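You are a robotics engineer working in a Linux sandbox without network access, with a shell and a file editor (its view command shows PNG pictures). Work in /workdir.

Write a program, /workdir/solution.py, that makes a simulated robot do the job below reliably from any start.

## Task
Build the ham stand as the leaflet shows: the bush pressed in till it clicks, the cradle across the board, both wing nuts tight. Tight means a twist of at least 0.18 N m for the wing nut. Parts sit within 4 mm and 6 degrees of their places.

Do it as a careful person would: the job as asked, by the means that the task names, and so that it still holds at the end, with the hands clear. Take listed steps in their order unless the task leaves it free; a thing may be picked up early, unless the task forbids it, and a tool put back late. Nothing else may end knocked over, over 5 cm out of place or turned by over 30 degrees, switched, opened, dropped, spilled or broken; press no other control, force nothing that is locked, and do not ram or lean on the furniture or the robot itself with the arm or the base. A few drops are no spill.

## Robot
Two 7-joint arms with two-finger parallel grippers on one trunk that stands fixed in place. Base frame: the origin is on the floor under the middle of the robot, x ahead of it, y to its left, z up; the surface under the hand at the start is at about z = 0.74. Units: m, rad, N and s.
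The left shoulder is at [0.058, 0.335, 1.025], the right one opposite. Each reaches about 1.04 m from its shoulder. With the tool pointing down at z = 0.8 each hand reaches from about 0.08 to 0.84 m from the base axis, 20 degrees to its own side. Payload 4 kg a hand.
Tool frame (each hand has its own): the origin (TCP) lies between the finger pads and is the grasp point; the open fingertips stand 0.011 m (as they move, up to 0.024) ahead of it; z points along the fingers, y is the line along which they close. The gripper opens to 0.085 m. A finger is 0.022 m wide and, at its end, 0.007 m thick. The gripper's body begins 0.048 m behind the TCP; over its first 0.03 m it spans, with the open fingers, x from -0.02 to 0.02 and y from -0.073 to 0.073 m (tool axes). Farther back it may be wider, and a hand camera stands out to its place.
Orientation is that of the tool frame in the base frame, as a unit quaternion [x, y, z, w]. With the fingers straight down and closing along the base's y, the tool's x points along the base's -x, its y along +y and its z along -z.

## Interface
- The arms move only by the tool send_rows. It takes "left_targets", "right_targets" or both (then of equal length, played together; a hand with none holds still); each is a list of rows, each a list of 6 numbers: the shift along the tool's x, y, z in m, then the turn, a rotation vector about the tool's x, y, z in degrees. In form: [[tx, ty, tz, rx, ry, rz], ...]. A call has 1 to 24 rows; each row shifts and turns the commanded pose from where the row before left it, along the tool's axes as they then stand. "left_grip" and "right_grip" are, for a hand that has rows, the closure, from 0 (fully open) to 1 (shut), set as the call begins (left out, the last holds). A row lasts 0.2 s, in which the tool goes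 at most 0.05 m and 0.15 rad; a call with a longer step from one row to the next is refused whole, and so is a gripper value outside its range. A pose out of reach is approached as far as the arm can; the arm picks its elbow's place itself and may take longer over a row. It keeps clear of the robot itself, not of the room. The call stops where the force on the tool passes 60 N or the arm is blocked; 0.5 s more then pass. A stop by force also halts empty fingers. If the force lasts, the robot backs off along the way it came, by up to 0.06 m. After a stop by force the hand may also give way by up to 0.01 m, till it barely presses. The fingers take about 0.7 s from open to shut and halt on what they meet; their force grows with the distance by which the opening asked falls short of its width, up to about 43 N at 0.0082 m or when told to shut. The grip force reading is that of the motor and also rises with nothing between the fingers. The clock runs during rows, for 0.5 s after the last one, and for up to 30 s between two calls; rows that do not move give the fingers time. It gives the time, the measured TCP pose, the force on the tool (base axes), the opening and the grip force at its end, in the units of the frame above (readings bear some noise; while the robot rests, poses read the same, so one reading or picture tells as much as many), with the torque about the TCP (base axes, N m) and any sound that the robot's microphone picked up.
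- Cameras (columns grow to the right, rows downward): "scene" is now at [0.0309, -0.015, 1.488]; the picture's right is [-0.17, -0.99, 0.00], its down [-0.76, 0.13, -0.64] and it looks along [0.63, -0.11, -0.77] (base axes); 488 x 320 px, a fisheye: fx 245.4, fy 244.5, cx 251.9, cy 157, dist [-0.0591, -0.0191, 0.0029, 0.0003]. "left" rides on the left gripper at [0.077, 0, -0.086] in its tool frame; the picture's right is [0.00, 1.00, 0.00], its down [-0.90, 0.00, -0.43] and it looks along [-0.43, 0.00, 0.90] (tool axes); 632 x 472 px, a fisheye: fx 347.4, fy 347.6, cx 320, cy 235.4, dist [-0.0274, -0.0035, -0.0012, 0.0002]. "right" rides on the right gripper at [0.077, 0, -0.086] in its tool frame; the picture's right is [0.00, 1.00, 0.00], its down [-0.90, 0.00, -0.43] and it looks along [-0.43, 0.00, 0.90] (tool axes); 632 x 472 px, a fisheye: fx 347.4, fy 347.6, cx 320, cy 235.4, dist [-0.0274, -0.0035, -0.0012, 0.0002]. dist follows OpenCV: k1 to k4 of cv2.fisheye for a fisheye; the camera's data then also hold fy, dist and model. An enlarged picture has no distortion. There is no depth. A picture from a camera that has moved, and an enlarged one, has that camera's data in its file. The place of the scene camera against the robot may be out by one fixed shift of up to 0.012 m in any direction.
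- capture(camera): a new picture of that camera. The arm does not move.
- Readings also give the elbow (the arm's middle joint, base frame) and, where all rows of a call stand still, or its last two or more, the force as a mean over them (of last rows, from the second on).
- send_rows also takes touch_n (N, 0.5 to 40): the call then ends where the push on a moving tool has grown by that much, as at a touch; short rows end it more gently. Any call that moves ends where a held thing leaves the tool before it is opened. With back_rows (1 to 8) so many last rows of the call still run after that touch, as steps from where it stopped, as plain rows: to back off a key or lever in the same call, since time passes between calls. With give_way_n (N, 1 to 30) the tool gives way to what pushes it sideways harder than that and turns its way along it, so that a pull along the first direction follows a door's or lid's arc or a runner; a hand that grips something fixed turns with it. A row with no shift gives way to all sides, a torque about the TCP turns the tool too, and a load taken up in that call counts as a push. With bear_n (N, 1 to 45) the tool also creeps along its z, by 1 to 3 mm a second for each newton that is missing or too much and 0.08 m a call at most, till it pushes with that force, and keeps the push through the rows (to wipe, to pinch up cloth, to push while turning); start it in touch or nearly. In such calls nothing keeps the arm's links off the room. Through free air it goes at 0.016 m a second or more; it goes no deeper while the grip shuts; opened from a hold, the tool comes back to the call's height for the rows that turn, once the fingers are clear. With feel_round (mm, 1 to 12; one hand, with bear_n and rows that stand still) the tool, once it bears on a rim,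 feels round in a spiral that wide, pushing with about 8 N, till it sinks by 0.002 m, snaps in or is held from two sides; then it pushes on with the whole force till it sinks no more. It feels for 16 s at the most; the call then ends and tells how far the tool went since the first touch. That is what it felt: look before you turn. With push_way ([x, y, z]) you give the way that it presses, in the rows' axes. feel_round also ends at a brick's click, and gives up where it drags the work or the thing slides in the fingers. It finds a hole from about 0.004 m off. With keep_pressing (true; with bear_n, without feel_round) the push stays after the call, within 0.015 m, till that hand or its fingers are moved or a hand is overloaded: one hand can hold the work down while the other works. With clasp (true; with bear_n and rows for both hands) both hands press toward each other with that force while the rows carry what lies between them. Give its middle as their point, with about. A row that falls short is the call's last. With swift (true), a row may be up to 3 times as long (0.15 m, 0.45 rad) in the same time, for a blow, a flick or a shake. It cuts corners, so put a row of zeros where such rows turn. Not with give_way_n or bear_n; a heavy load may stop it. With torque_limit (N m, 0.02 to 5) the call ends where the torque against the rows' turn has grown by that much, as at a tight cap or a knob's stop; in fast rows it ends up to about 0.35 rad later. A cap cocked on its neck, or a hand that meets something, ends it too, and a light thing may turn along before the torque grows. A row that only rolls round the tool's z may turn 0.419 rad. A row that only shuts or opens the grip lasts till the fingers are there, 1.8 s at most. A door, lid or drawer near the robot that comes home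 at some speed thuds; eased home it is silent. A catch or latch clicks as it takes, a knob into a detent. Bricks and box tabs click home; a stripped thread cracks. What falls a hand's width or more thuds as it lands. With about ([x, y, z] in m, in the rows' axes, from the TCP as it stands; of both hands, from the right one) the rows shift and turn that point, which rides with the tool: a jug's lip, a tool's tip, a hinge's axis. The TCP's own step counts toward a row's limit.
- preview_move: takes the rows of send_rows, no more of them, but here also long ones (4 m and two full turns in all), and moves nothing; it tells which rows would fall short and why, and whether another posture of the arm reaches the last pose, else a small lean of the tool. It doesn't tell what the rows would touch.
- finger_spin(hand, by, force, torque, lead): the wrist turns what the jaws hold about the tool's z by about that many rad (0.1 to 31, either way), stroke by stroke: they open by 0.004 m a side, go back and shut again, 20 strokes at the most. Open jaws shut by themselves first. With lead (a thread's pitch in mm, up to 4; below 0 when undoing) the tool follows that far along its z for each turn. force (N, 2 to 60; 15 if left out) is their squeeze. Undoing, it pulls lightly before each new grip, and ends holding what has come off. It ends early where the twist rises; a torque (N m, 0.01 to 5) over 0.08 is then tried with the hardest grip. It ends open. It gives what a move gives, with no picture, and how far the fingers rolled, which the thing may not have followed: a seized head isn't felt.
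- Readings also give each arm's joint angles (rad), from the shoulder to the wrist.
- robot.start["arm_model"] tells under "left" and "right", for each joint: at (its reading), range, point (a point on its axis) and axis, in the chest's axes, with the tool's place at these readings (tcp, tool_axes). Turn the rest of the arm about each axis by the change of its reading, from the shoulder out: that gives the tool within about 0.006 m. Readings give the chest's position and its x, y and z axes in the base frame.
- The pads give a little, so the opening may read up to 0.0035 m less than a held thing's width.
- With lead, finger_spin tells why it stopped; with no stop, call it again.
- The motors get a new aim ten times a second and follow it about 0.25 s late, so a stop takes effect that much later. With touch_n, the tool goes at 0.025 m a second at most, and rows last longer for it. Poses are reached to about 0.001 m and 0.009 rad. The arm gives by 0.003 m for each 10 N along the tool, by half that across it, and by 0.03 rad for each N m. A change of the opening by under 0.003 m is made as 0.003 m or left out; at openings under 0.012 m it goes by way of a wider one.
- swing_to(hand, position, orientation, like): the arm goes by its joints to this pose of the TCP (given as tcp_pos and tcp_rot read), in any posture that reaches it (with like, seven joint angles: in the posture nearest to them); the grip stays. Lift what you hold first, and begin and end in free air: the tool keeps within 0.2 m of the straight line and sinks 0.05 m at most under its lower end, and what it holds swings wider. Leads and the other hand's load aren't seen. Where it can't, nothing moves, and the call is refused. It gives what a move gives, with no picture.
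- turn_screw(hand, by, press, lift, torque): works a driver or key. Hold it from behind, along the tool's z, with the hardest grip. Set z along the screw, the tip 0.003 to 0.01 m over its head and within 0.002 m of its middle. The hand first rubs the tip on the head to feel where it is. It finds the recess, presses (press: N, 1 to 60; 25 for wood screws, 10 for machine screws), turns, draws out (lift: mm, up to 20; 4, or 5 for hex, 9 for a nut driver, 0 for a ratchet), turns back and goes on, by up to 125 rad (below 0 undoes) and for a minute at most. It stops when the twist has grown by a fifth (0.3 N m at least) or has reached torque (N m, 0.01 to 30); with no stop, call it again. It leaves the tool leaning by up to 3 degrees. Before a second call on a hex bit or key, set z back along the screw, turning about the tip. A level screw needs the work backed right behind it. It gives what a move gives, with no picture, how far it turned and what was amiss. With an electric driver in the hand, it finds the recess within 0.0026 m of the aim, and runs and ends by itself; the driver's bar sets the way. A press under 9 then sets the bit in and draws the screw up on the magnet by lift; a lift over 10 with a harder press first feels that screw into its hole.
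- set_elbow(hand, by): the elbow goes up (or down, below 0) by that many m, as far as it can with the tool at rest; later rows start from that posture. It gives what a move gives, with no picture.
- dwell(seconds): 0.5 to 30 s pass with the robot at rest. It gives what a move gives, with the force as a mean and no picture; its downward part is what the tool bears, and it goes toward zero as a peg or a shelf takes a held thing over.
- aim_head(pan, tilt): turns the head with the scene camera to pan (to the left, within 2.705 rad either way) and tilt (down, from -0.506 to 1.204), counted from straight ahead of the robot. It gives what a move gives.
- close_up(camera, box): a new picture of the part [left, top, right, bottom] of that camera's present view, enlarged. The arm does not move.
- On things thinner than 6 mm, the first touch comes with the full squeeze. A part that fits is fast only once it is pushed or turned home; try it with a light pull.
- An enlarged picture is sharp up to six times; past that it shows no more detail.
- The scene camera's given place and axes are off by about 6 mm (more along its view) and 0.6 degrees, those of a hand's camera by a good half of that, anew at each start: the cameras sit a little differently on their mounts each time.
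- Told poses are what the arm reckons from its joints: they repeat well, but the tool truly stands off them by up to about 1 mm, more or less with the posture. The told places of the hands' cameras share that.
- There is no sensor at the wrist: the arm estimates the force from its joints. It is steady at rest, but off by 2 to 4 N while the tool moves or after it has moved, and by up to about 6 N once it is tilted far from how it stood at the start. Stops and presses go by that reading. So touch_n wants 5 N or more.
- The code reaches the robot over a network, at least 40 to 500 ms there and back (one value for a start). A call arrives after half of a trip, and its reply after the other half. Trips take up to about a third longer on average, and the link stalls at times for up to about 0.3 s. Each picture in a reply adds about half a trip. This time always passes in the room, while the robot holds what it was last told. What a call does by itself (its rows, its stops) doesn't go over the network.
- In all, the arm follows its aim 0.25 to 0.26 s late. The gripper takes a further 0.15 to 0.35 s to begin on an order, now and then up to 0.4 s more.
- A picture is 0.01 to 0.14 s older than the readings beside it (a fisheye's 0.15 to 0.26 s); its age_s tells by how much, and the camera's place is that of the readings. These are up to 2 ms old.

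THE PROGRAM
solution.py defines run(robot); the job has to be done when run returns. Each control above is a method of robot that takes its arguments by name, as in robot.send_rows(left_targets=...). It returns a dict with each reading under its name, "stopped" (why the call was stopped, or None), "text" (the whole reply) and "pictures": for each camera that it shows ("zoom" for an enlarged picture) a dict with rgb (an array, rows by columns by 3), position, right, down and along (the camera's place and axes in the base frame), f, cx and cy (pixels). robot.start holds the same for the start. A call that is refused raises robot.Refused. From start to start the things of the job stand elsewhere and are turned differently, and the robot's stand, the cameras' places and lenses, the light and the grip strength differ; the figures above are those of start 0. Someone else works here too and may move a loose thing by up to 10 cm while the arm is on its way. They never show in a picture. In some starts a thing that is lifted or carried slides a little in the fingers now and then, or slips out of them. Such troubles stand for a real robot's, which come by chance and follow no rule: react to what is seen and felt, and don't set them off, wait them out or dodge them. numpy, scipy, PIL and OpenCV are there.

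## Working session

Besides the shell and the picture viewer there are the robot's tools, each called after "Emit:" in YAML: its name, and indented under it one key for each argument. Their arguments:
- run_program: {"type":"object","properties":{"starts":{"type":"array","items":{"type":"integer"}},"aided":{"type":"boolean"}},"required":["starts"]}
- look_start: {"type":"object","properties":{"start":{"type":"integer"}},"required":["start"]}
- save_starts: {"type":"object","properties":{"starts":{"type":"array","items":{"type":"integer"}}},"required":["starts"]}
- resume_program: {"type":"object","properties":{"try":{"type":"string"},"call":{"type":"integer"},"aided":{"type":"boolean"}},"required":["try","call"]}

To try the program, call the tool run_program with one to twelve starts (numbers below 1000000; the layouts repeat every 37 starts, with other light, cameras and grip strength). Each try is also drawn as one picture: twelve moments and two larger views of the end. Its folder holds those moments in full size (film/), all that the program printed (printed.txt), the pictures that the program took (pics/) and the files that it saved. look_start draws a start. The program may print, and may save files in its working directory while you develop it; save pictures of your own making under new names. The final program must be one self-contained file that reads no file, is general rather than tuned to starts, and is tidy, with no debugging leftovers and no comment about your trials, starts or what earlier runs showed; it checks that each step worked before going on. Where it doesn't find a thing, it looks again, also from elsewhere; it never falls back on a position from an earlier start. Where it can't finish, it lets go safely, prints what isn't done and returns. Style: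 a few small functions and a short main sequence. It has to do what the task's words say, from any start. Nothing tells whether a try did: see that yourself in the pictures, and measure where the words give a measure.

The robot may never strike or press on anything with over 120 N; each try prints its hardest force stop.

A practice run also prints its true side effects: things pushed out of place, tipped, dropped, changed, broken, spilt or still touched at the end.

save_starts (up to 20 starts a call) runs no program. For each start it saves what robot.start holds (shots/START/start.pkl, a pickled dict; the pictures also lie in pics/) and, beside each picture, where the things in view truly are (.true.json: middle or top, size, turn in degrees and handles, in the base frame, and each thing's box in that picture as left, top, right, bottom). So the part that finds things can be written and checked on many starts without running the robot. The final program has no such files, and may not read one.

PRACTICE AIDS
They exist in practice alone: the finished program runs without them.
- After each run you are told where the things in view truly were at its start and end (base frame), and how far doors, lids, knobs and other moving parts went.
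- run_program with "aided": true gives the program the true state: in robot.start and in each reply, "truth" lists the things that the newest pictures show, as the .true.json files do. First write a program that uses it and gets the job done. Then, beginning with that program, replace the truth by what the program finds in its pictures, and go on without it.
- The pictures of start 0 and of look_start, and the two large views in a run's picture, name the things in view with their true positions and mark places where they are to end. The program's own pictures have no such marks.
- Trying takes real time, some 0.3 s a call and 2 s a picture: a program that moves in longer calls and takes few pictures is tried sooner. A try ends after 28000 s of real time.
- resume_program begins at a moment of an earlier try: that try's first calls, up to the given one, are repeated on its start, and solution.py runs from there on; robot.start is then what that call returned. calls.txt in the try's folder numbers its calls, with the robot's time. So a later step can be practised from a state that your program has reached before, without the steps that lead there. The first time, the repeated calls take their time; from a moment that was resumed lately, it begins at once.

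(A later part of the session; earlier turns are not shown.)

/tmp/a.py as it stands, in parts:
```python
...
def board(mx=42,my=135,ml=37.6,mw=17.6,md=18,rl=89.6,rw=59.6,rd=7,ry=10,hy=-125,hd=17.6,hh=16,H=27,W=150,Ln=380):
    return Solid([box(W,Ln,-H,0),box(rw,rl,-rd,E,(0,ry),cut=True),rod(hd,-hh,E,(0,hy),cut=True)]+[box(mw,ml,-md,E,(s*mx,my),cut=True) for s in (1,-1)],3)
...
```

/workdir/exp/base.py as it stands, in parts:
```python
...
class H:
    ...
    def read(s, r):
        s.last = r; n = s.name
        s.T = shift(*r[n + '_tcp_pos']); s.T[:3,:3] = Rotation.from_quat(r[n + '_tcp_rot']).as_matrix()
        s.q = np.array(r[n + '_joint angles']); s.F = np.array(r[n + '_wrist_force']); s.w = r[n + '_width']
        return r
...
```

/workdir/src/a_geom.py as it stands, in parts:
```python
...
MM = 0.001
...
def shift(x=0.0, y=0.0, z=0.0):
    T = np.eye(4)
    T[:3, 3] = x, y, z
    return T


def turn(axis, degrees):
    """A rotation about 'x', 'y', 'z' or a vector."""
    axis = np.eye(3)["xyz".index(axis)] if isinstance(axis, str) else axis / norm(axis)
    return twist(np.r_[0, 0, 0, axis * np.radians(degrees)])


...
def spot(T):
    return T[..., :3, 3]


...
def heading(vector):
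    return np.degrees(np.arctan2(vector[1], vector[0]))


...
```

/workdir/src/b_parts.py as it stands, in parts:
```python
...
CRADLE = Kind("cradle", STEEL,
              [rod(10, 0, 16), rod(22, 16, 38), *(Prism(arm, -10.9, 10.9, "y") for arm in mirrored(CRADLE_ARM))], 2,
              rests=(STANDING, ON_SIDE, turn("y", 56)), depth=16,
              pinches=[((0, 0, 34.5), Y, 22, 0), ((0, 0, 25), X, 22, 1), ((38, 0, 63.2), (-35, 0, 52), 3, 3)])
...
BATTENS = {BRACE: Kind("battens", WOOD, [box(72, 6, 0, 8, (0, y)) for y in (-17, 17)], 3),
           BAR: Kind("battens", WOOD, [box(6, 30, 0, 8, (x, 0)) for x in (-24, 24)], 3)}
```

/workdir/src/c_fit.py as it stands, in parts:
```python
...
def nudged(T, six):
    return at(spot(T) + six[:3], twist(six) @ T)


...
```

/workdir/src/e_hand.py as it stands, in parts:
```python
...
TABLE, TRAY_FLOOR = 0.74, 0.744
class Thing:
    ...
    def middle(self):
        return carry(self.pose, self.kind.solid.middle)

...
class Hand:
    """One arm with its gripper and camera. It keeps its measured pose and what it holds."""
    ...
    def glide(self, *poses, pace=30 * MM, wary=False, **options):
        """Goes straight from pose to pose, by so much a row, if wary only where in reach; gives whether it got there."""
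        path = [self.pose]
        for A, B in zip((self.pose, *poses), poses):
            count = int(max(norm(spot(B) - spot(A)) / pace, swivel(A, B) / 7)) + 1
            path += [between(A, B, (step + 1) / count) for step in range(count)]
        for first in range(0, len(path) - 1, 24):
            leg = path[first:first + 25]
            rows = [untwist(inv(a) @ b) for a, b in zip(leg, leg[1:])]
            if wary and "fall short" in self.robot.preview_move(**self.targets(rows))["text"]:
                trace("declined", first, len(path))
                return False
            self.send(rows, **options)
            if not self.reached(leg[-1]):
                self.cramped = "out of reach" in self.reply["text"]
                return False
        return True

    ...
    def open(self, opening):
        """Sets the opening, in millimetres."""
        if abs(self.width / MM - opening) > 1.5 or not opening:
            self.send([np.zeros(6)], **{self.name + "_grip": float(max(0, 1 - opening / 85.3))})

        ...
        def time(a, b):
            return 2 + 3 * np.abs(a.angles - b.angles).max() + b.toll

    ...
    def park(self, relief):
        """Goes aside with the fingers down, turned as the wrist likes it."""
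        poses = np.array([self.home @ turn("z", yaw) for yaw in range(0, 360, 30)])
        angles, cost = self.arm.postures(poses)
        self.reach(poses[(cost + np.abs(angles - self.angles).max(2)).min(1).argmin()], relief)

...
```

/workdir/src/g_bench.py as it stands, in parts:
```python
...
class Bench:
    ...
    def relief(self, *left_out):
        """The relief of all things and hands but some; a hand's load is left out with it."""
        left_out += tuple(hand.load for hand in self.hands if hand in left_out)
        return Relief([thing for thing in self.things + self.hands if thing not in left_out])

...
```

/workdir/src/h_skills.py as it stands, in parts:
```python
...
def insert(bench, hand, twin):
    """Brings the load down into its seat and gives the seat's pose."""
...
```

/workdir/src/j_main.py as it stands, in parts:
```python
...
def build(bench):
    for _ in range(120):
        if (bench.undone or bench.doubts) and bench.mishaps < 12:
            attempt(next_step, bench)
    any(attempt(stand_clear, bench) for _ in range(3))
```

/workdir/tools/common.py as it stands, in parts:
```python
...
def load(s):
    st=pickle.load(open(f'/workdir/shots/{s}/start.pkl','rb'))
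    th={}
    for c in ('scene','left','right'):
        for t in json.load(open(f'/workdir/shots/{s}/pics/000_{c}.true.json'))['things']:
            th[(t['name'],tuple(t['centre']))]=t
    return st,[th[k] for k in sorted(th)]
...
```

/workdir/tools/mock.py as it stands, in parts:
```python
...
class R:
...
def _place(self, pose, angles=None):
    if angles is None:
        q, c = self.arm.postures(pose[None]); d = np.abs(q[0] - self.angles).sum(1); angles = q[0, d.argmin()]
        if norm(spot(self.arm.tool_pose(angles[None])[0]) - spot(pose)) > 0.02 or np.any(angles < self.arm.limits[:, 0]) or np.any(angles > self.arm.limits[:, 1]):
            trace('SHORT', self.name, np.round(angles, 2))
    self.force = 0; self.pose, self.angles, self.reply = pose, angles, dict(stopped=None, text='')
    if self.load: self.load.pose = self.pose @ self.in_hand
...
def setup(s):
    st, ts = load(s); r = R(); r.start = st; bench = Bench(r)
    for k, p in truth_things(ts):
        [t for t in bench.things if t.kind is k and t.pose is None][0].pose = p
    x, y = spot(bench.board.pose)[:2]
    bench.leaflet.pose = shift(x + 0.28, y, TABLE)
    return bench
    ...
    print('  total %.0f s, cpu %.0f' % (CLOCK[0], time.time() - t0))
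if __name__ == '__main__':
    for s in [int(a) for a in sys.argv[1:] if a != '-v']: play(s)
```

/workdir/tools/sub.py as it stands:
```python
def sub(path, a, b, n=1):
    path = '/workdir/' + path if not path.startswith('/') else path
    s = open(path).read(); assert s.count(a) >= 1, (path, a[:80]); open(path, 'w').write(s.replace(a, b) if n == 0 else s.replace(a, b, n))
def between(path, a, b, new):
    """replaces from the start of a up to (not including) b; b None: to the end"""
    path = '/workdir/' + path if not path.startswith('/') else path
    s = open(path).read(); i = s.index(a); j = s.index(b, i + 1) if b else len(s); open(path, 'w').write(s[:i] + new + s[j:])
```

```bash
cd /workdir; cat > tools/fuzz.py <<'E'
"""dev: fuzz.py first_seed count: the whole build loop on the mock with jitter and refusals"""
exec(open('/workdir/tools/mock.py').read().split("if __name__")[0])
RNG = [None]; LOGS = []
def trace(tag, *a):
    if tag in ('noway', 'TROUBLE', 'SHORT', 'wriggle', 'ease', 'plan'):
        LOGS.append(tag + ' ' + ' '.join(('%.1f' % x if isinstance(x, float) else str(x)) for x in a))
def _swing(self, st):
    flip = st.angles[5] * self.angles[5] < 0
    key = hash((SEED, tuple(np.round(st.angles / 0.4)), tuple(np.round(self.angles / 0.4)))) % 1000 / 1000
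    if key < (0.43 if flip else 0.03): return False
    CLOCK[0] += 1.6 + 3 * np.abs(st.angles - self.angles).max()
    _place(self, nudged(st.pose, RNG[0].normal(0, 1, 6) * np.repeat([0.0007, 0.004], 3)), st.angles + RNG[0].normal(0, 0.02, 7)); return True
Hand.swing = _swing
def _preview(s, **k): return dict(text='fall short' if RNG[0].random() < 0.3 else '')
R.preview_move = _preview
def print_(*a, **k): pass
first, count = int(sys.argv[1]), int(sys.argv[2]); say = print
for SEED in range(first, first + count):
    RNG[0] = rng = np.random.default_rng(SEED); s = SEED % 26; bench = setup(s); bench.stocked = True
    if any(p.pose is None for p in bench.parts): say('seed', SEED, 'incomplete truth'); continue
    c = spot(bench.board.pose); G = shift(*rng.uniform(-1, 1, 2) * [0.02, 0.03])
    for tray in bench.trays:
        m = spot(tray.pose).copy(); H = shift(*rng.uniform(-0.012, 0.012, 2)) @ shift(*m) @ turn('z', rng.uniform(-3, 3)) @ shift(*-m)
        for t in [p for p in bench.parts if abs(p.middle[1] - m[1]) < 0.2] + [tray]: t.pose = H @ t.pose
    for p in bench.parts:
        if p.kind in BATTENS: bench.battens[p.kind].pose = shift(*p.middle[:2], TRAY_FLOOR) @ turn("z", heading(p.pose[:3, 0]))
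        if p.kind is CRADLE and p.pose[2, 2] > 0.9: bench.holder.pose = p.pose @ shift(z=-2 * MM)
    for t in bench.things:
        if t.pose is not None: t.pose = G @ t.pose
    LOGS.clear(); CLOCK[0] = 0; t0 = time.time()
    for hand in bench.hands: hand.park(bench.relief(hand))
    print = print_
    build(bench)
    print = say
    odd = [l for l in LOGS if not l.startswith('plan')]
    say('seed', SEED, 'layout', s, 'board', spot(bench.board.pose)[:2], 'clock %.0f cpu %.0f' % (CLOCK[0], time.time() - t0), 'moves', len(LOGS) - len(odd), 'UNDONE' * bool(bench.undone), [p.kind.name for p in bench.undone] or '', flush=True)
    last = ''
    for l in LOGS:
        if l.startswith('plan'): last = l
        else:
            if last: say('     ', last); last = ''
            say('        ', l[:170], flush=True)
E
(OMP_NUM_THREADS=1 timeout 560 python3 tools/fuzz.py 0 200 > /tmp/fz0.txt 2>&1 &) ; OMP_NUM_THREADS=1 timeout 560 python3 tools/fuzz.py 13 200 > /tmp/fz1.txt 2>&1; cat /tmp/fz0.txt /tmp/fz1.txt
```

```text
seed 0 layout 0 board [0.73  0.056] clock 952 cpu 67 moves 15  
seed 13 layout 13 board [0.64  0.091] clock 984 cpu 74 moves 16  
Traceback (most recent call last):
  File "/workdir/tools/fuzz.py", line 23, in <module>
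    m = spot(tray.pose).copy(); H = shift(*rng.uniform(-0.012, 0.012, 2)) @ shift(*m) @ turn('z', rng.uniform(-3, 3)) @ shift(*-m)
        ~~~~^^^^^^^^^^^
  File "/workdir/src/a_geom.py", line 52, in spot
    return T[..., :3, 3]
           ~^^^^^^^^^^^^
TypeError: 'NoneType' object is not subscriptable
```

```bash
cd /workdir; pkill -f fuzz.py; python3 - <<'E'
import sys; sys.path.insert(0,'tools')
from sub import sub
sub('tools/fuzz.py',"    for tray in bench.trays:\n        m =","    for tray in bench.trays:\n        if tray.pose is None: continue\n        m =")
E
(OMP_NUM_THREADS=1 timeout 3000 python3 tools/fuzz.py 1 200 > /tmp/fz0.txt 2>&1 &) ; (OMP_NUM_THREADS=1 timeout 3000 python3 tools/fuzz.py 1002 200 > /tmp/fz1.txt 2>&1 &); sleep 570; cat /tmp/fz0.txt /tmp/fz1.txt
```

```text
seed 1 layout 1 board [0.575 0.097] clock 987 cpu 71 moves 17  
seed 2 layout 2 board [ 0.565 -0.042] clock 879 cpu 47 moves 14  
seed 3 layout 3 board [0.658 0.004] clock 916 cpu 46 moves 14  
seed 4 layout 4 board [0.643 0.071] clock 1029 cpu 60 moves 17  
      plan upright left 56 220 False 12.4 15.0 75.0
         SHORT left [-0.11  0.9   0.    1.22  3.07 -1.25 -3.05]
seed 5 layout 5 board [0.637 0.188] clock 932 cpu 50 moves 15  
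seed 6 layout 6 board [0.577 0.111] clock 967 cpu 55 moves 16  
seed 7 layout 7 board [0.68  0.044] clock 1018 cpu 54 moves 17  
      plan saddle right 50 137 False 8.6 0.0 0.0
         SHORT right [ 1.23  0.37  1.23  1.91  3.08 -0.06 -1.78]
seed 8 layout 8 board [0.568 0.199] clock 978 cpu 60 moves 16  
seed 9 layout 9 board [0.64  0.007] clock 907 cpu 50 moves 14  
      plan upright left 56 224 True 4.7 0.0 90.0
         SHORT left [ 0.57  0.83  0.    2.18  2.57  1.46 -3.07]
         SHORT left [ 0.57  0.91  0.    2.17  2.58  1.52 -3.11]
         SHORT left [ 0.57  0.99  0.    2.15  2.58  1.57 -3.14]
      plan upright left 56 220 False 12.4 15.0 75.0
         wriggle left [ 0.328  1.326 -0.39   2.172  2.697  2.032 -2.939] [0.616 0.142 0.851] [-1.638 -1.228 -0.815]
seed 10 layout 10 board [0.743 0.002] clock 952 cpu 36 moves 15  
seed 1002 layout 14 board [ 0.62  -0.039] clock 924 cpu 65 moves 15  
seed 1003 layout 15 board [0.713 0.105] clock 977 cpu 57 moves 15  
      plan dish right 56 137 True 5.0 30.0 30.0
         SHORT right [-0.34  1.15 -0.99  1.28  0.85  0.32  3.06]
seed 1004 layout 16 board [ 0.555 -0.002] clock 925 cpu 54 moves 15  
      plan wing nut right 15 238 True 3.5 15.0 15.0
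         SHORT left [-0.63  0.41  0.    1.32 -1.02  2.07  2.  ]
seed 1005 layout 17 board [0.608 0.196] clock 948 cpu 48 moves 15  
seed 1006 layout 18 board [0.668 0.076] clock 1006 cpu 58 moves 17  
      plan upright left 56 224 True 4.9 0.0 90.0
         SHORT left [ 0.35  0.74  0.    2.2   2.79  1.39 -3.07]
         SHORT left [ 0.35  0.83  0.    2.2   2.79  1.46 -3.1 ]
         SHORT left [ 0.35  0.91  0.    2.19  2.79  1.53 -3.12]
      plan upright left 56 220 False 12.4 15.0 75.0
         wriggle left [ 0.083  1.335 -0.385  2.2    2.959  2.005 -2.839] [0.645 0.211 0.851] [-1.471 -1.26  -1.061]
seed 1007 layout 19 board [0.708 0.139] clock 907 cpu 47 moves 14  
seed 1008 layout 20 board [ 0.612 -0.011] clock 899 cpu 52 moves 14  
seed 1009 layout 21 board [0.657 0.16 ] clock 1013 cpu 60 moves 16  
      plan bush right 30 293 True 3.4 0.0 0.0
         SHORT right [ 0.73  0.62  0.76  1.87 -1.03  0.4  -3.12]
         SHORT right [ 0.91  0.9   1.23  1.89 -1.18  0.9  -3.06]
         SHORT right [ 0.89  0.9   1.23  1.9  -1.13  0.93 -3.08]
         SHORT right [ 0.88  0.9   1.23  1.9  -1.09  0.97 -3.1 ]
         SHORT right [ 0.87  0.9   1.22  1.9  -1.05  1.01 -3.11]
         SHORT right [ 0.86  0.9   1.22  1.91 -1.02  1.05 -3.11]
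         SHORT right [ 0.85  0.9   1.22  1.91 -0.98  1.09 -3.11]
      plan upright left 56 220 False 11.8 15.0 75.0
         wriggle left [ 0.731  1.6    0.659  2.226 -0.579 -1.715 -0.908] [0.638 0.295 0.821] [-0.923 -0.734 -0.621]
seed 1010 layout 22 board [0.709 0.022] clock 881 cpu 44 moves 14  
seed 1011 layout 23 board [0.616 0.074] clock 1025 cpu 44 moves 17  
```

```bash
sleep 575; cat /tmp/fz0.txt /tmp/fz1.txt | grep -c seed; cat /tmp/fz0.txt /tmp/fz1.txt | grep -v SHORT | grep -B2 -E "UNDONE|TROUBLE|noway|ease" | cut -c1-170
```

```text
45
```

```bash
sleep 575; cat /tmp/fz0.txt /tmp/fz1.txt | grep -c seed; cat /tmp/fz0.txt /tmp/fz1.txt | grep -v SHORT | grep -B2 -E "UNDONE|TROUBLE|noway|ease" | cut -c1-170
```

```text
73
seed 1026 layout 12 board [0.662 0.026] clock 947 cpu 44 moves 15  
      plan upright left 16 496 True 3.1 15.0 15.0
         noway 2
```

```bash
sleep 575; cat /tmp/fz0.txt /tmp/fz1.txt | grep -c seed; cat /tmp/fz0.txt /tmp/fz1.txt | grep -v SHORT | grep -B2 -E "UNDONE|TROUBLE|noway|ease" | cut -c1-170
```

```text
100
seed 42 layout 16 board [0.586 0.016] clock 944 cpu 45 moves 18  
      plan upright left 56 166 True 7.5 45.0 45.0
         noway 1
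         TROUBLE the left arm finds no free way
      plan upright left 56 166 True 11.5 45.0 45.0
         noway 1
         TROUBLE the left arm finds no free way
--
seed 1026 layout 12 board [0.662 0.026] clock 947 cpu 44 moves 15  
      plan upright left 16 496 True 3.1 15.0 15.0
         noway 2
```

```bash
cd /workdir; pgrep -af fuzz; cat /tmp/fz0.txt /tmp/fz1.txt | grep -c seed; grep -c UNDONE /tmp/fz0.txt /tmp/fz1.txt; cat /tmp/fz0.txt /tmp/fz1.txt | grep -c wriggle; grep -A14 "^seed 42 " /tmp/fz0.txt | cut -c1-170; cat /tmp/fz0.txt /tmp/fz1.txt | grep -v SHORT | grep -B2 -E "UNDONE|TROUBLE|noway|ease" | cut -c1-170
```

```text
135
/tmp/fz0.txt:0
/tmp/fz1.txt:0
5
seed 42 layout 16 board [0.586 0.016] clock 944 cpu 45 moves 18  
      plan upright left 56 166 True 7.5 45.0 45.0
         noway 1
         TROUBLE the left arm finds no free way
      plan upright left 56 166 True 11.5 45.0 45.0
         noway 1
         TROUBLE the left arm finds no free way
seed 43 layout 17 board [0.631 0.143] clock 957 cpu 40 moves 16  
seed 44 layout 18 board [0.66  0.055] clock 1025 cpu 50 moves 17  
seed 45 layout 19 board [0.728 0.122] clock 916 cpu 41 moves 15  
seed 46 layout 20 board [ 0.641 -0.055] clock 891 cpu 42 moves 14  
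seed 47 layout 21 board [0.685 0.185] clock 952 cpu 45 moves 15  
seed 48 layout 22 board [0.721 0.026] clock 881 cpu 36 moves 14  
seed 49 layout 23 board [0.62  0.076] clock 978 cpu 38 moves 16  
seed 50 layout 24 board [0.736 0.14 ] clock 861 cpu 31 moves 13  
seed 42 layout 16 board [0.586 0.016] clock 944 cpu 45 moves 18  
      plan upright left 56 166 True 7.5 45.0 45.0
         noway 1
         TROUBLE the left arm finds no free way
      plan upright left 56 166 True 11.5 45.0 45.0
         noway 1
         TROUBLE the left arm finds no free way
--
seed 1026 layout 12 board [0.662 0.026] clock 947 cpu 44 moves 15  
      plan upright left 16 496 True 3.1 15.0 15.0
         noway 2
```

```bash
cd /workdir; pkill -f fuzz.py; cat tools/final.py; python3 tools/final.py; grep -n "trace\|pickle\|open(" solution.py | grep -v "hand.open\|self.open\|def open" | head; wc -l solution.py; cp solution.py final_054.py; python3 -m pyflakes solution.py 2>&1 | head
```

```text
"""Builds the final solution.py: the sources without their trace lines."""
import glob, ast, re, py_compile
text = ''.join(open(f).read() for f in sorted(glob.glob('/workdir/src/[a-z]_*.py')))
lines = [l for l in text.split('\n') if not l.lstrip().startswith('trace(')]
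text = '\n'.join(lines)
assert 'trace' not in text and 'six(' not in text
open('/workdir/solution.py', 'w').write(text); py_compile.compile('/workdir/solution.py', doraise=True)
tree = ast.parse(text)
used = {n.id for n in ast.walk(tree) if isinstance(n, ast.Name) and isinstance(n.ctx, ast.Load)} | {n.attr for n in ast.walk(tree) if isinstance(n, ast.Attribute) and isinstance(n.ctx, ast.Load)}
for n in ast.walk(tree):
    if isinstance(n, (ast.FunctionDef, ast.ClassDef)) and n.name not in used and n.name not in ('run', '__init__'): print('unused def', n.name)
    if isinstance(n, ast.Attribute) and isinstance(n.ctx, ast.Store) and n.attr not in used: print('unused attr', n.attr)
    if isinstance(n, ast.FunctionDef):
        loads = {m.id for m in ast.walk(n) if isinstance(m, ast.Name) and isinstance(m.ctx, ast.Load)}
        for v in {m.id for m in ast.walk(n) if isinstance(m, ast.Name) and isinstance(m.ctx, ast.Store)} | {a.arg for a in n.args.args}:
            if v not in loads and v not in ('_', 'self'): print('unused', v, 'in', n.name)
for n in tree.body:
    if isinstance(n, ast.Assign):
        for m in ast.walk(n):
            if isinstance(m, ast.Name) and isinstance(m.ctx, ast.Store) and m.id not in used: print('unused const', m.id)
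print(len(lines), 'lines; too long:', [i + 1 for i, l in enumerate(lines) if len(l) > 130])
1992 lines; too long: []
1991 solution.py
python3.13: No module named pyflakes
```

Emit:
run_program:
  starts: [26,27,28]

```text
start 26: the program ran to its end; ended at 1814 s after 980 calls; force stops 0; side effects: none; picture: runs/054_start26/film.png
truly, at the start (base frame, m): ham stand board middle [0.675, 0.12, 0.753], turned -90.0 degrees; upright middle [0.625, 0.517, 0.752], turned -93.0 degrees; spacer sleeve middle [0.553, 0.372, 0.759], turned -93.0 degrees; upright middle [0.621, 0.431, 0.752], turned -93.0 degrees; spacer sleeve middle [0.683, 0.366, 0.759], turned -93.0 degrees; brace panel middle [0.621, -0.152, 0.758], turned 118.0 degrees; hoof saddle middle [0.741, -0.135, 0.757], turned -90.0 degrees; clamp bar middle [0.741, -0.203, 0.756], turned -90.0 degrees; hip cradle middle [0.741, -0.269, 0.783], turned -90.0 degrees; drip dish middle [0.621, -0.26, 0.754], turned 0.0 degrees; wing nut middle [0.538, -0.134, 0.754], turned -90.0 degrees; wing nut middle [0.534, -0.18, 0.751], turned -168.0 degrees; swivel bush middle [0.505, -0.26, 0.755], turned 7.0 degrees; green spares tray middle [0.656, -0.202, 0.751], turned -90.0 degrees
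truly, at the end (base frame, m): ham stand board middle [0.677, 0.122, 0.753], turned -91.0 degrees; upright middle [0.721, 0.256, 0.867], turned -92.0 degrees; spacer sleeve middle [0.724, 0.256, 0.948], turned 24.0 degrees; upright middle [0.638, 0.257, 0.867], turned 88.0 degrees; brace panel middle [0.679, 0.256, 0.876], turned 89.0 degrees; hoof saddle middle [0.679, 0.257, 0.92], turned -90.0 degrees; clamp bar middle [0.679, 0.256, 0.967], turned -90.0 degrees; hip cradle middle [0.676, -0.004, 0.797], turned -90.0 degrees; drip dish middle [0.678, 0.131, 0.771], turned 89.0 degrees; wing nut middle [0.724, 0.256, 0.981], turned -121.0 degrees; wing nut middle [0.635, 0.257, 0.981], turned -8.0 degrees; swivel bush middle [0.675, -0.003, 0.765], turned 70.0 degrees; green parts tray middle [0.627, 0.452, 0.746], turned -93.0 degrees
The ham stand is built.

start 27: the program ran to its end; ended at 2072 s after 1133 calls; force stops 0; side effects: none; picture: runs/054_start27/film.png
truly, at the start (base frame, m): ham stand board middle [0.675, -0.03, 0.753], turned -90.0 degrees; upright middle [0.604, 0.373, 0.752], turned -89.0 degrees; spacer sleeve middle [0.541, 0.224, 0.759], turned -89.0 degrees; upright middle [0.605, 0.287, 0.752], turned -89.0 degrees; spacer sleeve middle [0.671, 0.226, 0.759], turned -89.0 degrees; brace panel middle [0.608, -0.307, 0.758], turned 158.0 degrees; hoof saddle middle [0.729, -0.294, 0.757], turned -91.0 degrees; clamp bar middle [0.726, -0.361, 0.756], turned -91.0 degrees; hip cradle middle [0.714, -0.368, 0.771], turned 85.0 degrees; drip dish middle [0.606, -0.415, 0.754], turned -1.0 degrees; wing nut middle [0.451, -0.486, 0.747], turned 135.0 degrees; wing nut middle [0.524, -0.357, 0.754], turned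 -91.0 degrees; swivel bush middle [0.522, -0.425, 0.755], turned -91.0 degrees; green parts tray middle [0.61, 0.309, 0.746], turned -89.0 degrees; green spares tray middle [0.642, -0.358, 0.751], turned -91.0 degrees
truly, at the end (base frame, m): ham stand board middle [0.676, -0.048, 0.753], turned -91.0 degrees; upright middle [0.72, 0.086, 0.867], turned -91.0 degrees; spacer sleeve middle [0.723, 0.086, 0.948], turned 21.0 degrees; upright middle [0.637, 0.087, 0.867], turned 88.0 degrees; spacer sleeve middle [0.634, 0.087, 0.948], turned -74.0 degrees; brace panel middle [0.678, 0.086, 0.876], turned 89.0 degrees; hoof saddle middle [0.678, 0.087, 0.92], turned -90.0 degrees; clamp bar middle [0.678, 0.087, 0.967], turned -91.0 degrees; hip cradle middle [0.674, -0.173, 0.797], turned 89.0 degrees; drip dish middle [0.677, -0.039, 0.771], turned 89.0 degrees; wing nut middle [0.634, 0.087, 0.981], turned 133.0 degrees; wing nut middle [0.723, 0.086, 0.981], turned 89.0 degrees; swivel bush middle [0.674, -0.173, 0.765], turned -98.0 degrees; green spares tray middle [0.642, -0.358, 0.751], turned -91.0 degrees; green parts tray middle [0.609, 0.271, 0.746], turned -90.0 degrees
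Setback: the upright is not in the fingers as it was.
Setback: the upright is not where it was.
Setback: the sleeve is not where it was.
Setback: the sleeve is not where it was.
The ham stand is built.

start 28: the program ran to its end; ended at 2082 s after 961 calls; force stops 0; side effects: none; picture: runs/054_start28/film.png
truly, at the start (base frame, m): ham stand board middle [0.575, 0.17, 0.753], turned -90.0 degrees; upright middle [0.511, 0.578, 0.752], turned -86.0 degrees; spacer sleeve middle [0.456, 0.426, 0.759], turned -86.0 degrees; upright middle [0.516, 0.492, 0.752], turned -86.0 degrees; spacer sleeve middle [0.585, 0.435, 0.759], turned -86.0 degrees; brace panel middle [0.523, -0.12, 0.758], turned 118.0 degrees; hoof saddle middle [0.643, -0.099, 0.757], turned -88.0 degrees; clamp bar middle [0.645, -0.167, 0.756], turned -88.0 degrees; hip cradle middle [0.648, -0.233, 0.783], turned -88.0 degrees; drip dish middle [0.528, -0.228, 0.754], turned 2.0 degrees; wing nut middle [0.45, -0.164, 0.751], turned 67.0 degrees; wing nut middle [0.366, -0.317, 0.747], turned -88.0 degrees; swivel bush middle [0.418, -0.232, 0.755], turned -121.0 degrees; green spares tray middle [0.56, -0.168, 0.751], turned -88.0 degrees
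truly, at the end (base frame, m): ham stand board middle [0.575, 0.17, 0.753], turned -90.0 degrees; upright middle [0.617, 0.305, 0.867], turned -91.0 degrees; spacer sleeve middle [0.62, 0.305, 0.948], turned 178.0 degrees; upright middle [0.533, 0.305, 0.867], turned 89.0 degrees; spacer sleeve middle [0.53, 0.305, 0.948], turned -103.0 degrees; brace panel middle [0.575, 0.305, 0.876], turned -90.0 degrees; hoof saddle middle [0.574, 0.304, 0.92], turned -90.0 degrees; clamp bar middle [0.575, 0.305, 0.967], turned -90.0 degrees; hip cradle middle [0.575, 0.045, 0.797], turned -90.0 degrees; drip dish middle [0.576, 0.18, 0.771], turned -90.0 degrees; wing nut middle [0.53, 0.305, 0.981], turned 120.0 degrees; wing nut middle [0.62, 0.305, 0.981], turned 109.0 degrees; swivel bush middle [0.575, 0.045, 0.765], turned -122.0 degrees; green parts tray middle [0.52, 0.515, 0.746], turned -86.0 degrees
The ham stand is built.
```

View /workdir/runs/054_start26/film.png

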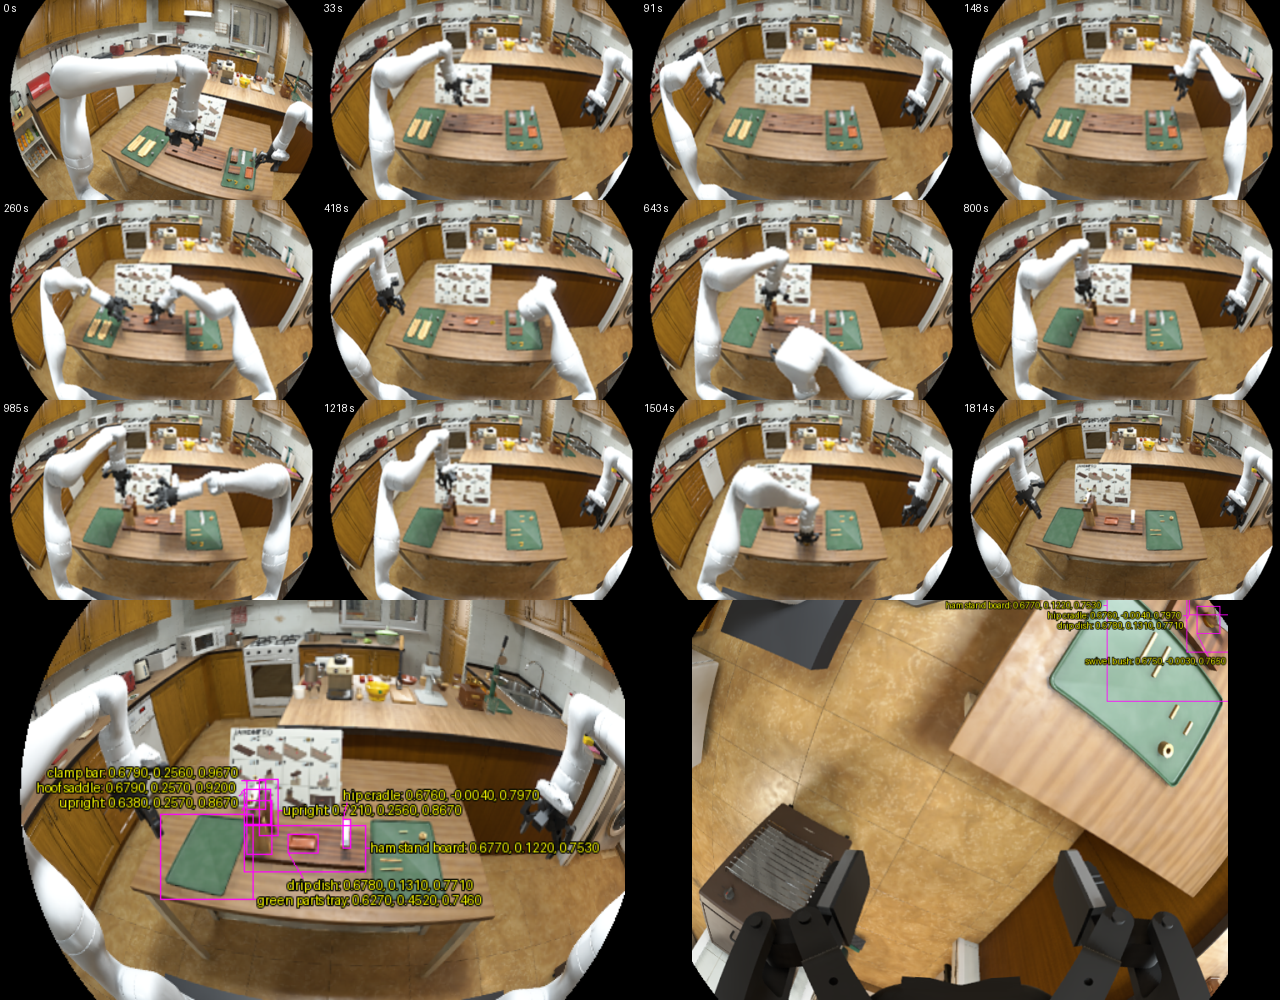

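View /workdir/runs/054_start27/film.png

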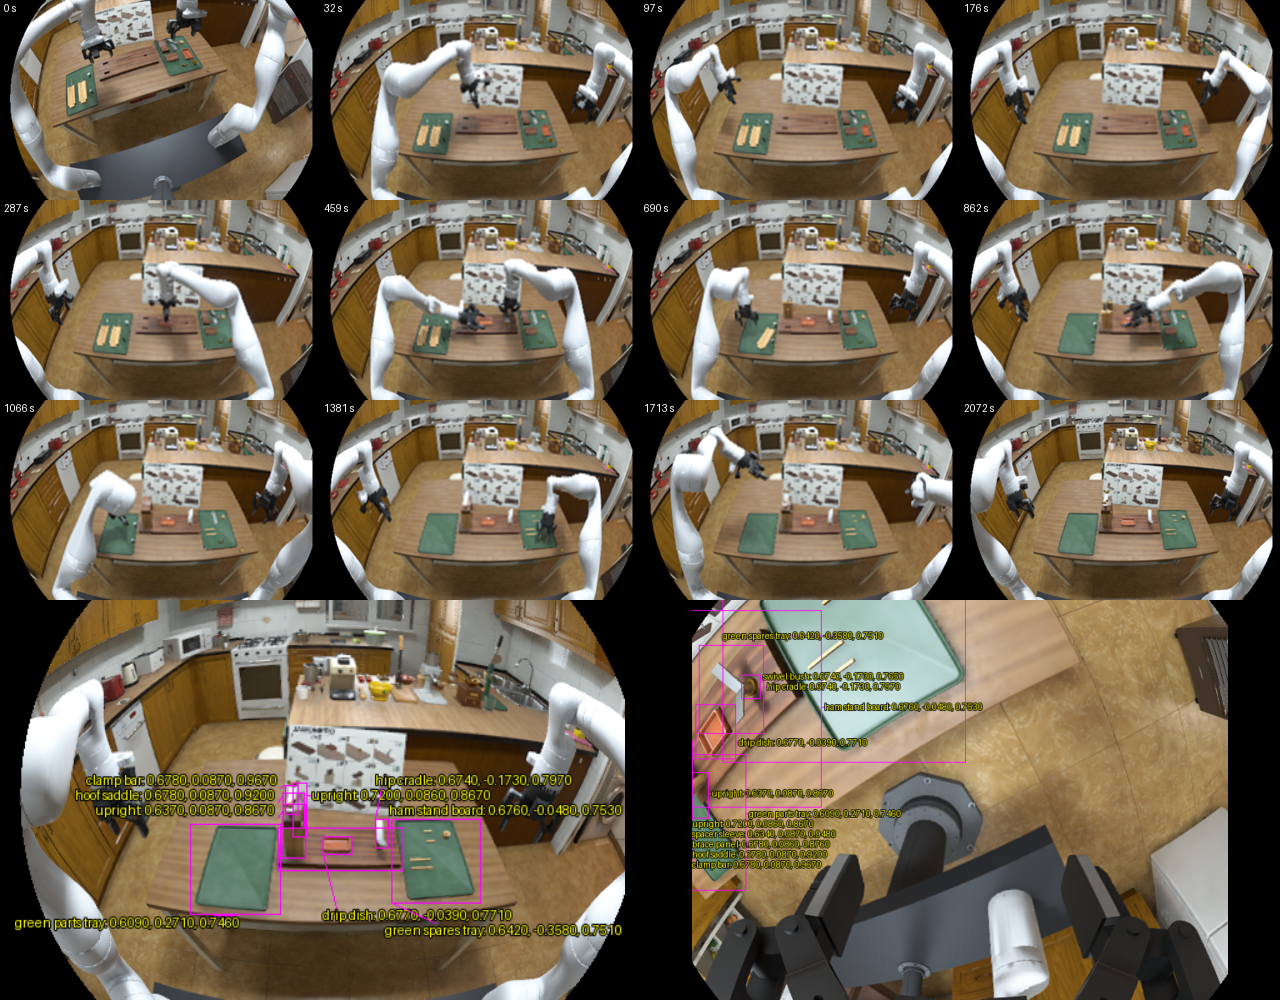

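```bash
cd /workdir; ls runs/054_start27 | head; cat tools/pics.py; ls runs/054_start27/pics | wc -l; ls runs/054_start27/film
```

```text
calls.txt
film
film.png
pics
printed.txt
solution.py
"""dev: contact sheet of a run's zoom pictures. pics.py RUN FROM TO [cols] [size]"""
import sys,glob,cv2,numpy as np,os
d=sorted(glob.glob('/workdir/runs/%s*'%sys.argv[1]))[-1]; a,b=int(sys.argv[2]),int(sys.argv[3]); cols=int(sys.argv[4]) if len(sys.argv)>4 else 7; S=int(sys.argv[5]) if len(sys.argv)>5 else 220
fs=[f for f in sorted(glob.glob(d+'/pics/*_zoom.png'),key=lambda f:int(os.path.basename(f).split('_')[0])) if a<=int(os.path.basename(f).split('_')[0])<=b]
M=np.zeros((S*((len(fs)+cols-1)//cols),S*cols,3),np.uint8)
for k,f in enumerate(fs):
    i=cv2.resize(cv2.imread(f),(S,S),interpolation=cv2.INTER_AREA); cv2.putText(i,os.path.basename(f).split('_')[0],(3,16),0,0.55,(0,255,255),2)
    M[k//cols*S:k//cols*S+S,k%cols*S:k%cols*S+S]=i
cv2.imwrite('/workdir/view/a.png',M)
460
00_0s.png
01_32s.png
02_97s.png
03_176s.png
04_287s.png
05_459s.png
06_690s.png
07_862s.png
08_1066s.png
09_1381s.png
10_1713s.png
11_2072s.png
```

```bash
cd /workdir; awk '$2>590 && $2<790' runs/054_start27/calls.txt | awk '{printf "%s:%s:%s  ", $1,$2,$4} END{print ""}'; python3 - <<'E'
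import glob,json,os
fs=sorted(glob.glob('/workdir/runs/054_start27/pics/*_zoom.json'),key=lambda f:int(os.path.basename(f).split('_')[0]))
print(len(fs)); print(open(fs[60]).read()[:600])
E
python3 tools/pics.py 054_start27 58 99 7 220
```

```text
324:596.5:send_rows  325:599.0:send_rows  326:600.9:send_rows  327:602.1:send_rows  328:602.5:preview_move  329:608.0:send_rows  330:608.1:preview_move  331:609.4:send_rows  332:609.6:preview_move  333:615.0:send_rows  334:615.1:preview_move  335:617.2:send_rows  336:618.0:send_rows  337:619.1:dwell  338:619.1:close_up  339:621.6:send_rows  340:626.8:swing_to  341:628.0:send_rows  342:629.1:dwell  343:629.2:close_up  344:630.9:send_rows  345:632.0:dwell  346:632.0:close_up  347:635.1:send_rows  348:636.5:send_rows  349:637.9:send_rows  350:639.5:send_rows  351:640.2:send_rows  352:641.6:send_rows  353:643.2:send_rows  354:644.6:send_rows  355:645.4:send_rows  356:646.5:dwell  357:646.6:close_up  358:648.2:send_rows  359:649.3:dwell  360:649.4:close_up  361:655.6:swing_to  362:656.6:preview_move  363:662.3:send_rows  364:669.3:swing_to  365:673.1:swing_to  366:674.1:send_rows  367:675.2:dwell  368:675.3:close_up  369:676.5:send_rows  370:677.6:dwell  371:677.6:close_up  372:690.0:send_rows  373:694.0:swing_to  374:695.4:send_rows  375:696.5:dwell  376:696.5:close_up  377:698.0:send_rows  378:699.0:dwell  379:699.1:close_up  380:714.1:swing_to  381:715.1:dwell  382:715.2:close_up  383:730.0:dwell  384:730.0:close_up  385:734.6:send_rows  386:735.7:dwell  387:735.7:close_up  388:744.9:send_rows  389:750.6:swing_to  390:751.6:send_rows  391:752.6:dwell  392:752.7:close_up  393:754.2:send_rows  394:755.2:dwell  395:755.3:close_up  396:763.5:send_rows  397:766.1:send_rows  398:767.9:send_rows  399:769.1:send_rows  400:770.4:send_rows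  401:776.7:swing_to  402:779.1:send_rows  403:780.1:dwell  404:780.2:close_up  405:781.9:send_rows  406:783.7:send_rows  407:784.8:send_rows  408:786.2:send_rows  409:787.8:send_rows  410:789.9:send_rows  
223
{"position": [0.75, 0.0957, 0.9551], "right": [-1.0, -0.0017, 0.0034], "down": [-0.0036, 0.7008, -0.7134], "along": [-0.0012, -0.7134, -0.7008], "f": 1774.9, "cx": -127.8, "cy": 619.1, "age_s": 0.159}
```

View /workdir/view/a.png

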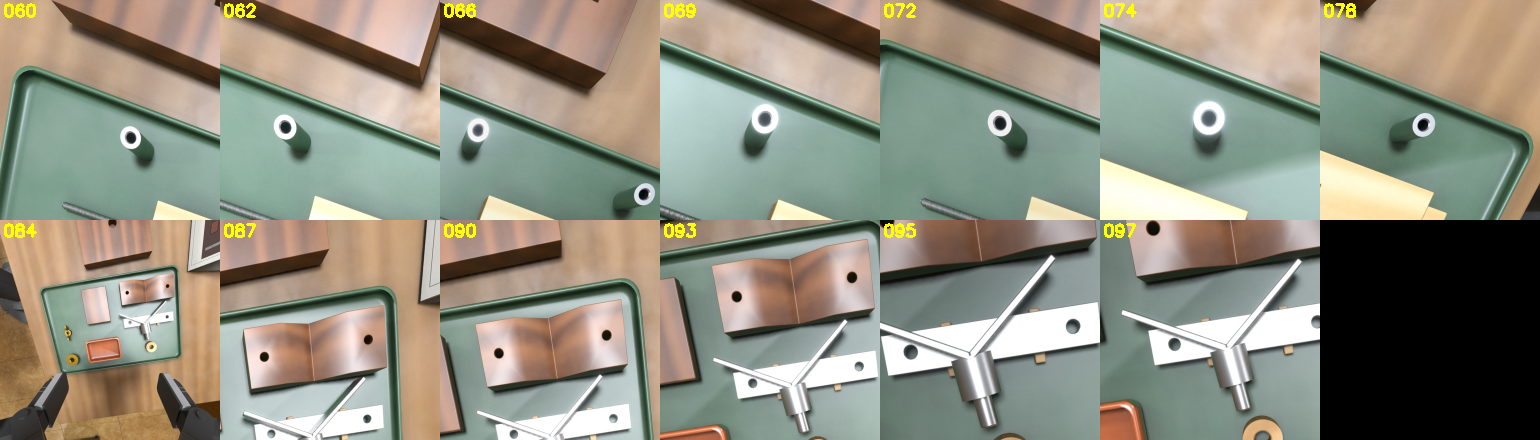

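```bash
cd /workdir; python3 tools/pics.py 054_start27 296 420 7 220
```

```text
(no output)
```

View /workdir/view/a.png

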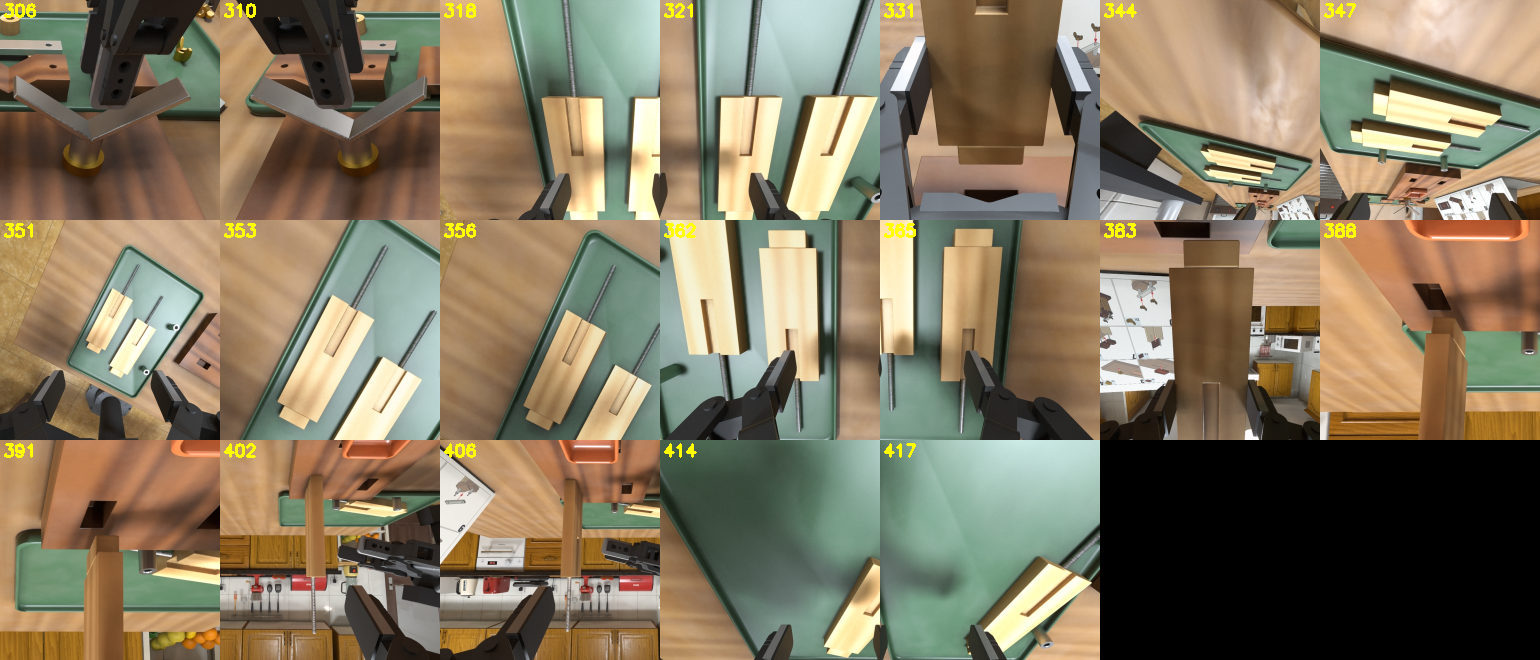

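```bash
cd /workdir; python3 - <<'E'
import glob,json,os
d='/workdir/runs/054_start27'
fs=sorted(glob.glob(d+'/pics/*_zoom.json'),key=lambda f:int(os.path.basename(f).split('_')[0]))
cs=[l.split() for l in open(d+'/calls.txt') if 'close_up' in l]
print(len(fs),len(cs))
for f,c in zip(fs,cs):
    n=int(os.path.basename(f).split('_')[0])
    if 315<n<420: j=json.load(open(f)); print(n,c[0],c[1],j['position'],j['along'])
E
awk '$2>480 && $2<690' runs/054_start27/calls.txt | awk '{printf "%s:%s:%s  ", $1,$2,$4} END{print ""}'
python3 - <<'E'
import cv2,numpy as np
d='/workdir/runs/054_start27/pics/'
ims=[cv2.resize(cv2.imread(d+'%03d_zoom.png'%n),(500,500)) for n in (347,365,388,391,402,406)]
cv2.imwrite('/workdir/view/a.png',np.vstack([np.hstack(ims[:3]),np.hstack(ims[3:])]))
E
```

```text
223 223
318 280 478.1 [0.6648, 0.3376, 0.9137] [-0.4309, -0.0109, -0.9024]
321 283 480.5 [0.6637, 0.413, 0.9129] [-0.4312, -0.0055, -0.9022]
331 292 504.9 [0.6151, 0.1018, 0.964] [0.9041, 0.0033, -0.4273]
344 304 530.4 [0.6386, 0.5784, 0.8983] [0.3172, -0.8663, -0.3862]
347 307 533.0 [0.527, 0.5397, 0.8964] [0.3123, -0.8716, -0.3778]
351 310 547.8 [0.6032, 0.3733, 1.0703] [-0.1861, -0.1095, -0.9764]
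353 312 562.5 [0.6032, 0.3733, 1.0702] [-0.1862, -0.1095, -0.9764]
356 315 568.0 [0.6444, 0.3014, 1.0805] [-0.1884, -0.1061, -0.9764]
362 320 584.1 [0.581, 0.421, 0.9286] [0.1805, 0.0053, -0.9836]
365 323 586.7 [0.5839, 0.3239, 0.9282] [0.1806, 0.0051, -0.9836]
383 338 619.1 [0.5973, 0.1021, 0.8385] [0.9832, 0.0054, 0.1822]
388 343 629.2 [0.6412, -0.1789, 0.9066] [-0.0066, 0.9917, -0.1285]
391 346 632.0 [0.7781, -0.1793, 0.9072] [0.0003, 0.9922, -0.1243]
402 357 646.6 [0.7695, -0.1786, 0.9068] [0.0002, 0.9911, -0.1333]
406 360 649.4 [0.6495, -0.1791, 0.9078] [0.0015, 0.9914, -0.1306]
414 368 675.3 [0.7028, 0.2546, 0.8887] [-0.6523, -0.0153, -0.7578]
417 371 677.6 [0.7007, 0.3247, 0.888] [-0.6525, -0.0155, -0.7577]
282:480.4:dwell  283:480.5:close_up  284:488.0:send_rows  285:490.6:send_rows  286:492.2:send_rows  287:493.6:send_rows  288:494.8:send_rows  289:501.4:swing_to  290:503.8:send_rows  291:504.8:dwell  292:504.9:close_up  293:506.1:send_rows  294:508.8:send_rows  295:515.2:swing_to  296:516.2:send_rows  297:519.1:send_rows  298:520.4:send_rows  299:522.0:send_rows  300:524.1:send_rows  301:528.0:swing_to  302:529.3:send_rows  303:530.3:dwell  304:530.4:close_up  305:531.8:send_rows  306:532.9:dwell  307:533.0:close_up  308:546.7:swing_to  309:547.7:dwell  310:547.8:close_up  311:562.5:dwell  312:562.5:close_up  313:566.8:send_rows  314:567.9:dwell  315:568.0:close_up  316:575.4:send_rows  317:581.9:swing_to  318:582.9:send_rows  319:584.0:dwell  320:584.1:close_up  321:585.5:send_rows  322:586.6:dwell  323:586.7:close_up  324:596.5:send_rows  325:599.0:send_rows  326:600.9:send_rows  327:602.1:send_rows  328:602.5:preview_move  329:608.0:send_rows  330:608.1:preview_move  331:609.4:send_rows  332:609.6:preview_move  333:615.0:send_rows  334:615.1:preview_move  335:617.2:send_rows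  336:618.0:send_rows  337:619.1:dwell  338:619.1:close_up  339:621.6:send_rows  340:626.8:swing_to  341:628.0:send_rows  342:629.1:dwell  343:629.2:close_up  344:630.9:send_rows  345:632.0:dwell  346:632.0:close_up  347:635.1:send_rows  348:636.5:send_rows  349:637.9:send_rows  350:639.5:send_rows  351:640.2:send_rows  352:641.6:send_rows  353:643.2:send_rows  354:644.6:send_rows  355:645.4:send_rows  356:646.5:dwell  357:646.6:close_up  358:648.2:send_rows  359:649.3:dwell  360:649.4:close_up  361:655.6:swing_to  362:656.6:preview_move  363:662.3:send_rows  364:669.3:swing_to  365:673.1:swing_to  366:674.1:send_rows  367:675.2:dwell  368:675.3:close_up  369:676.5:send_rows  370:677.6:dwell  371:677.6:close_up  
```

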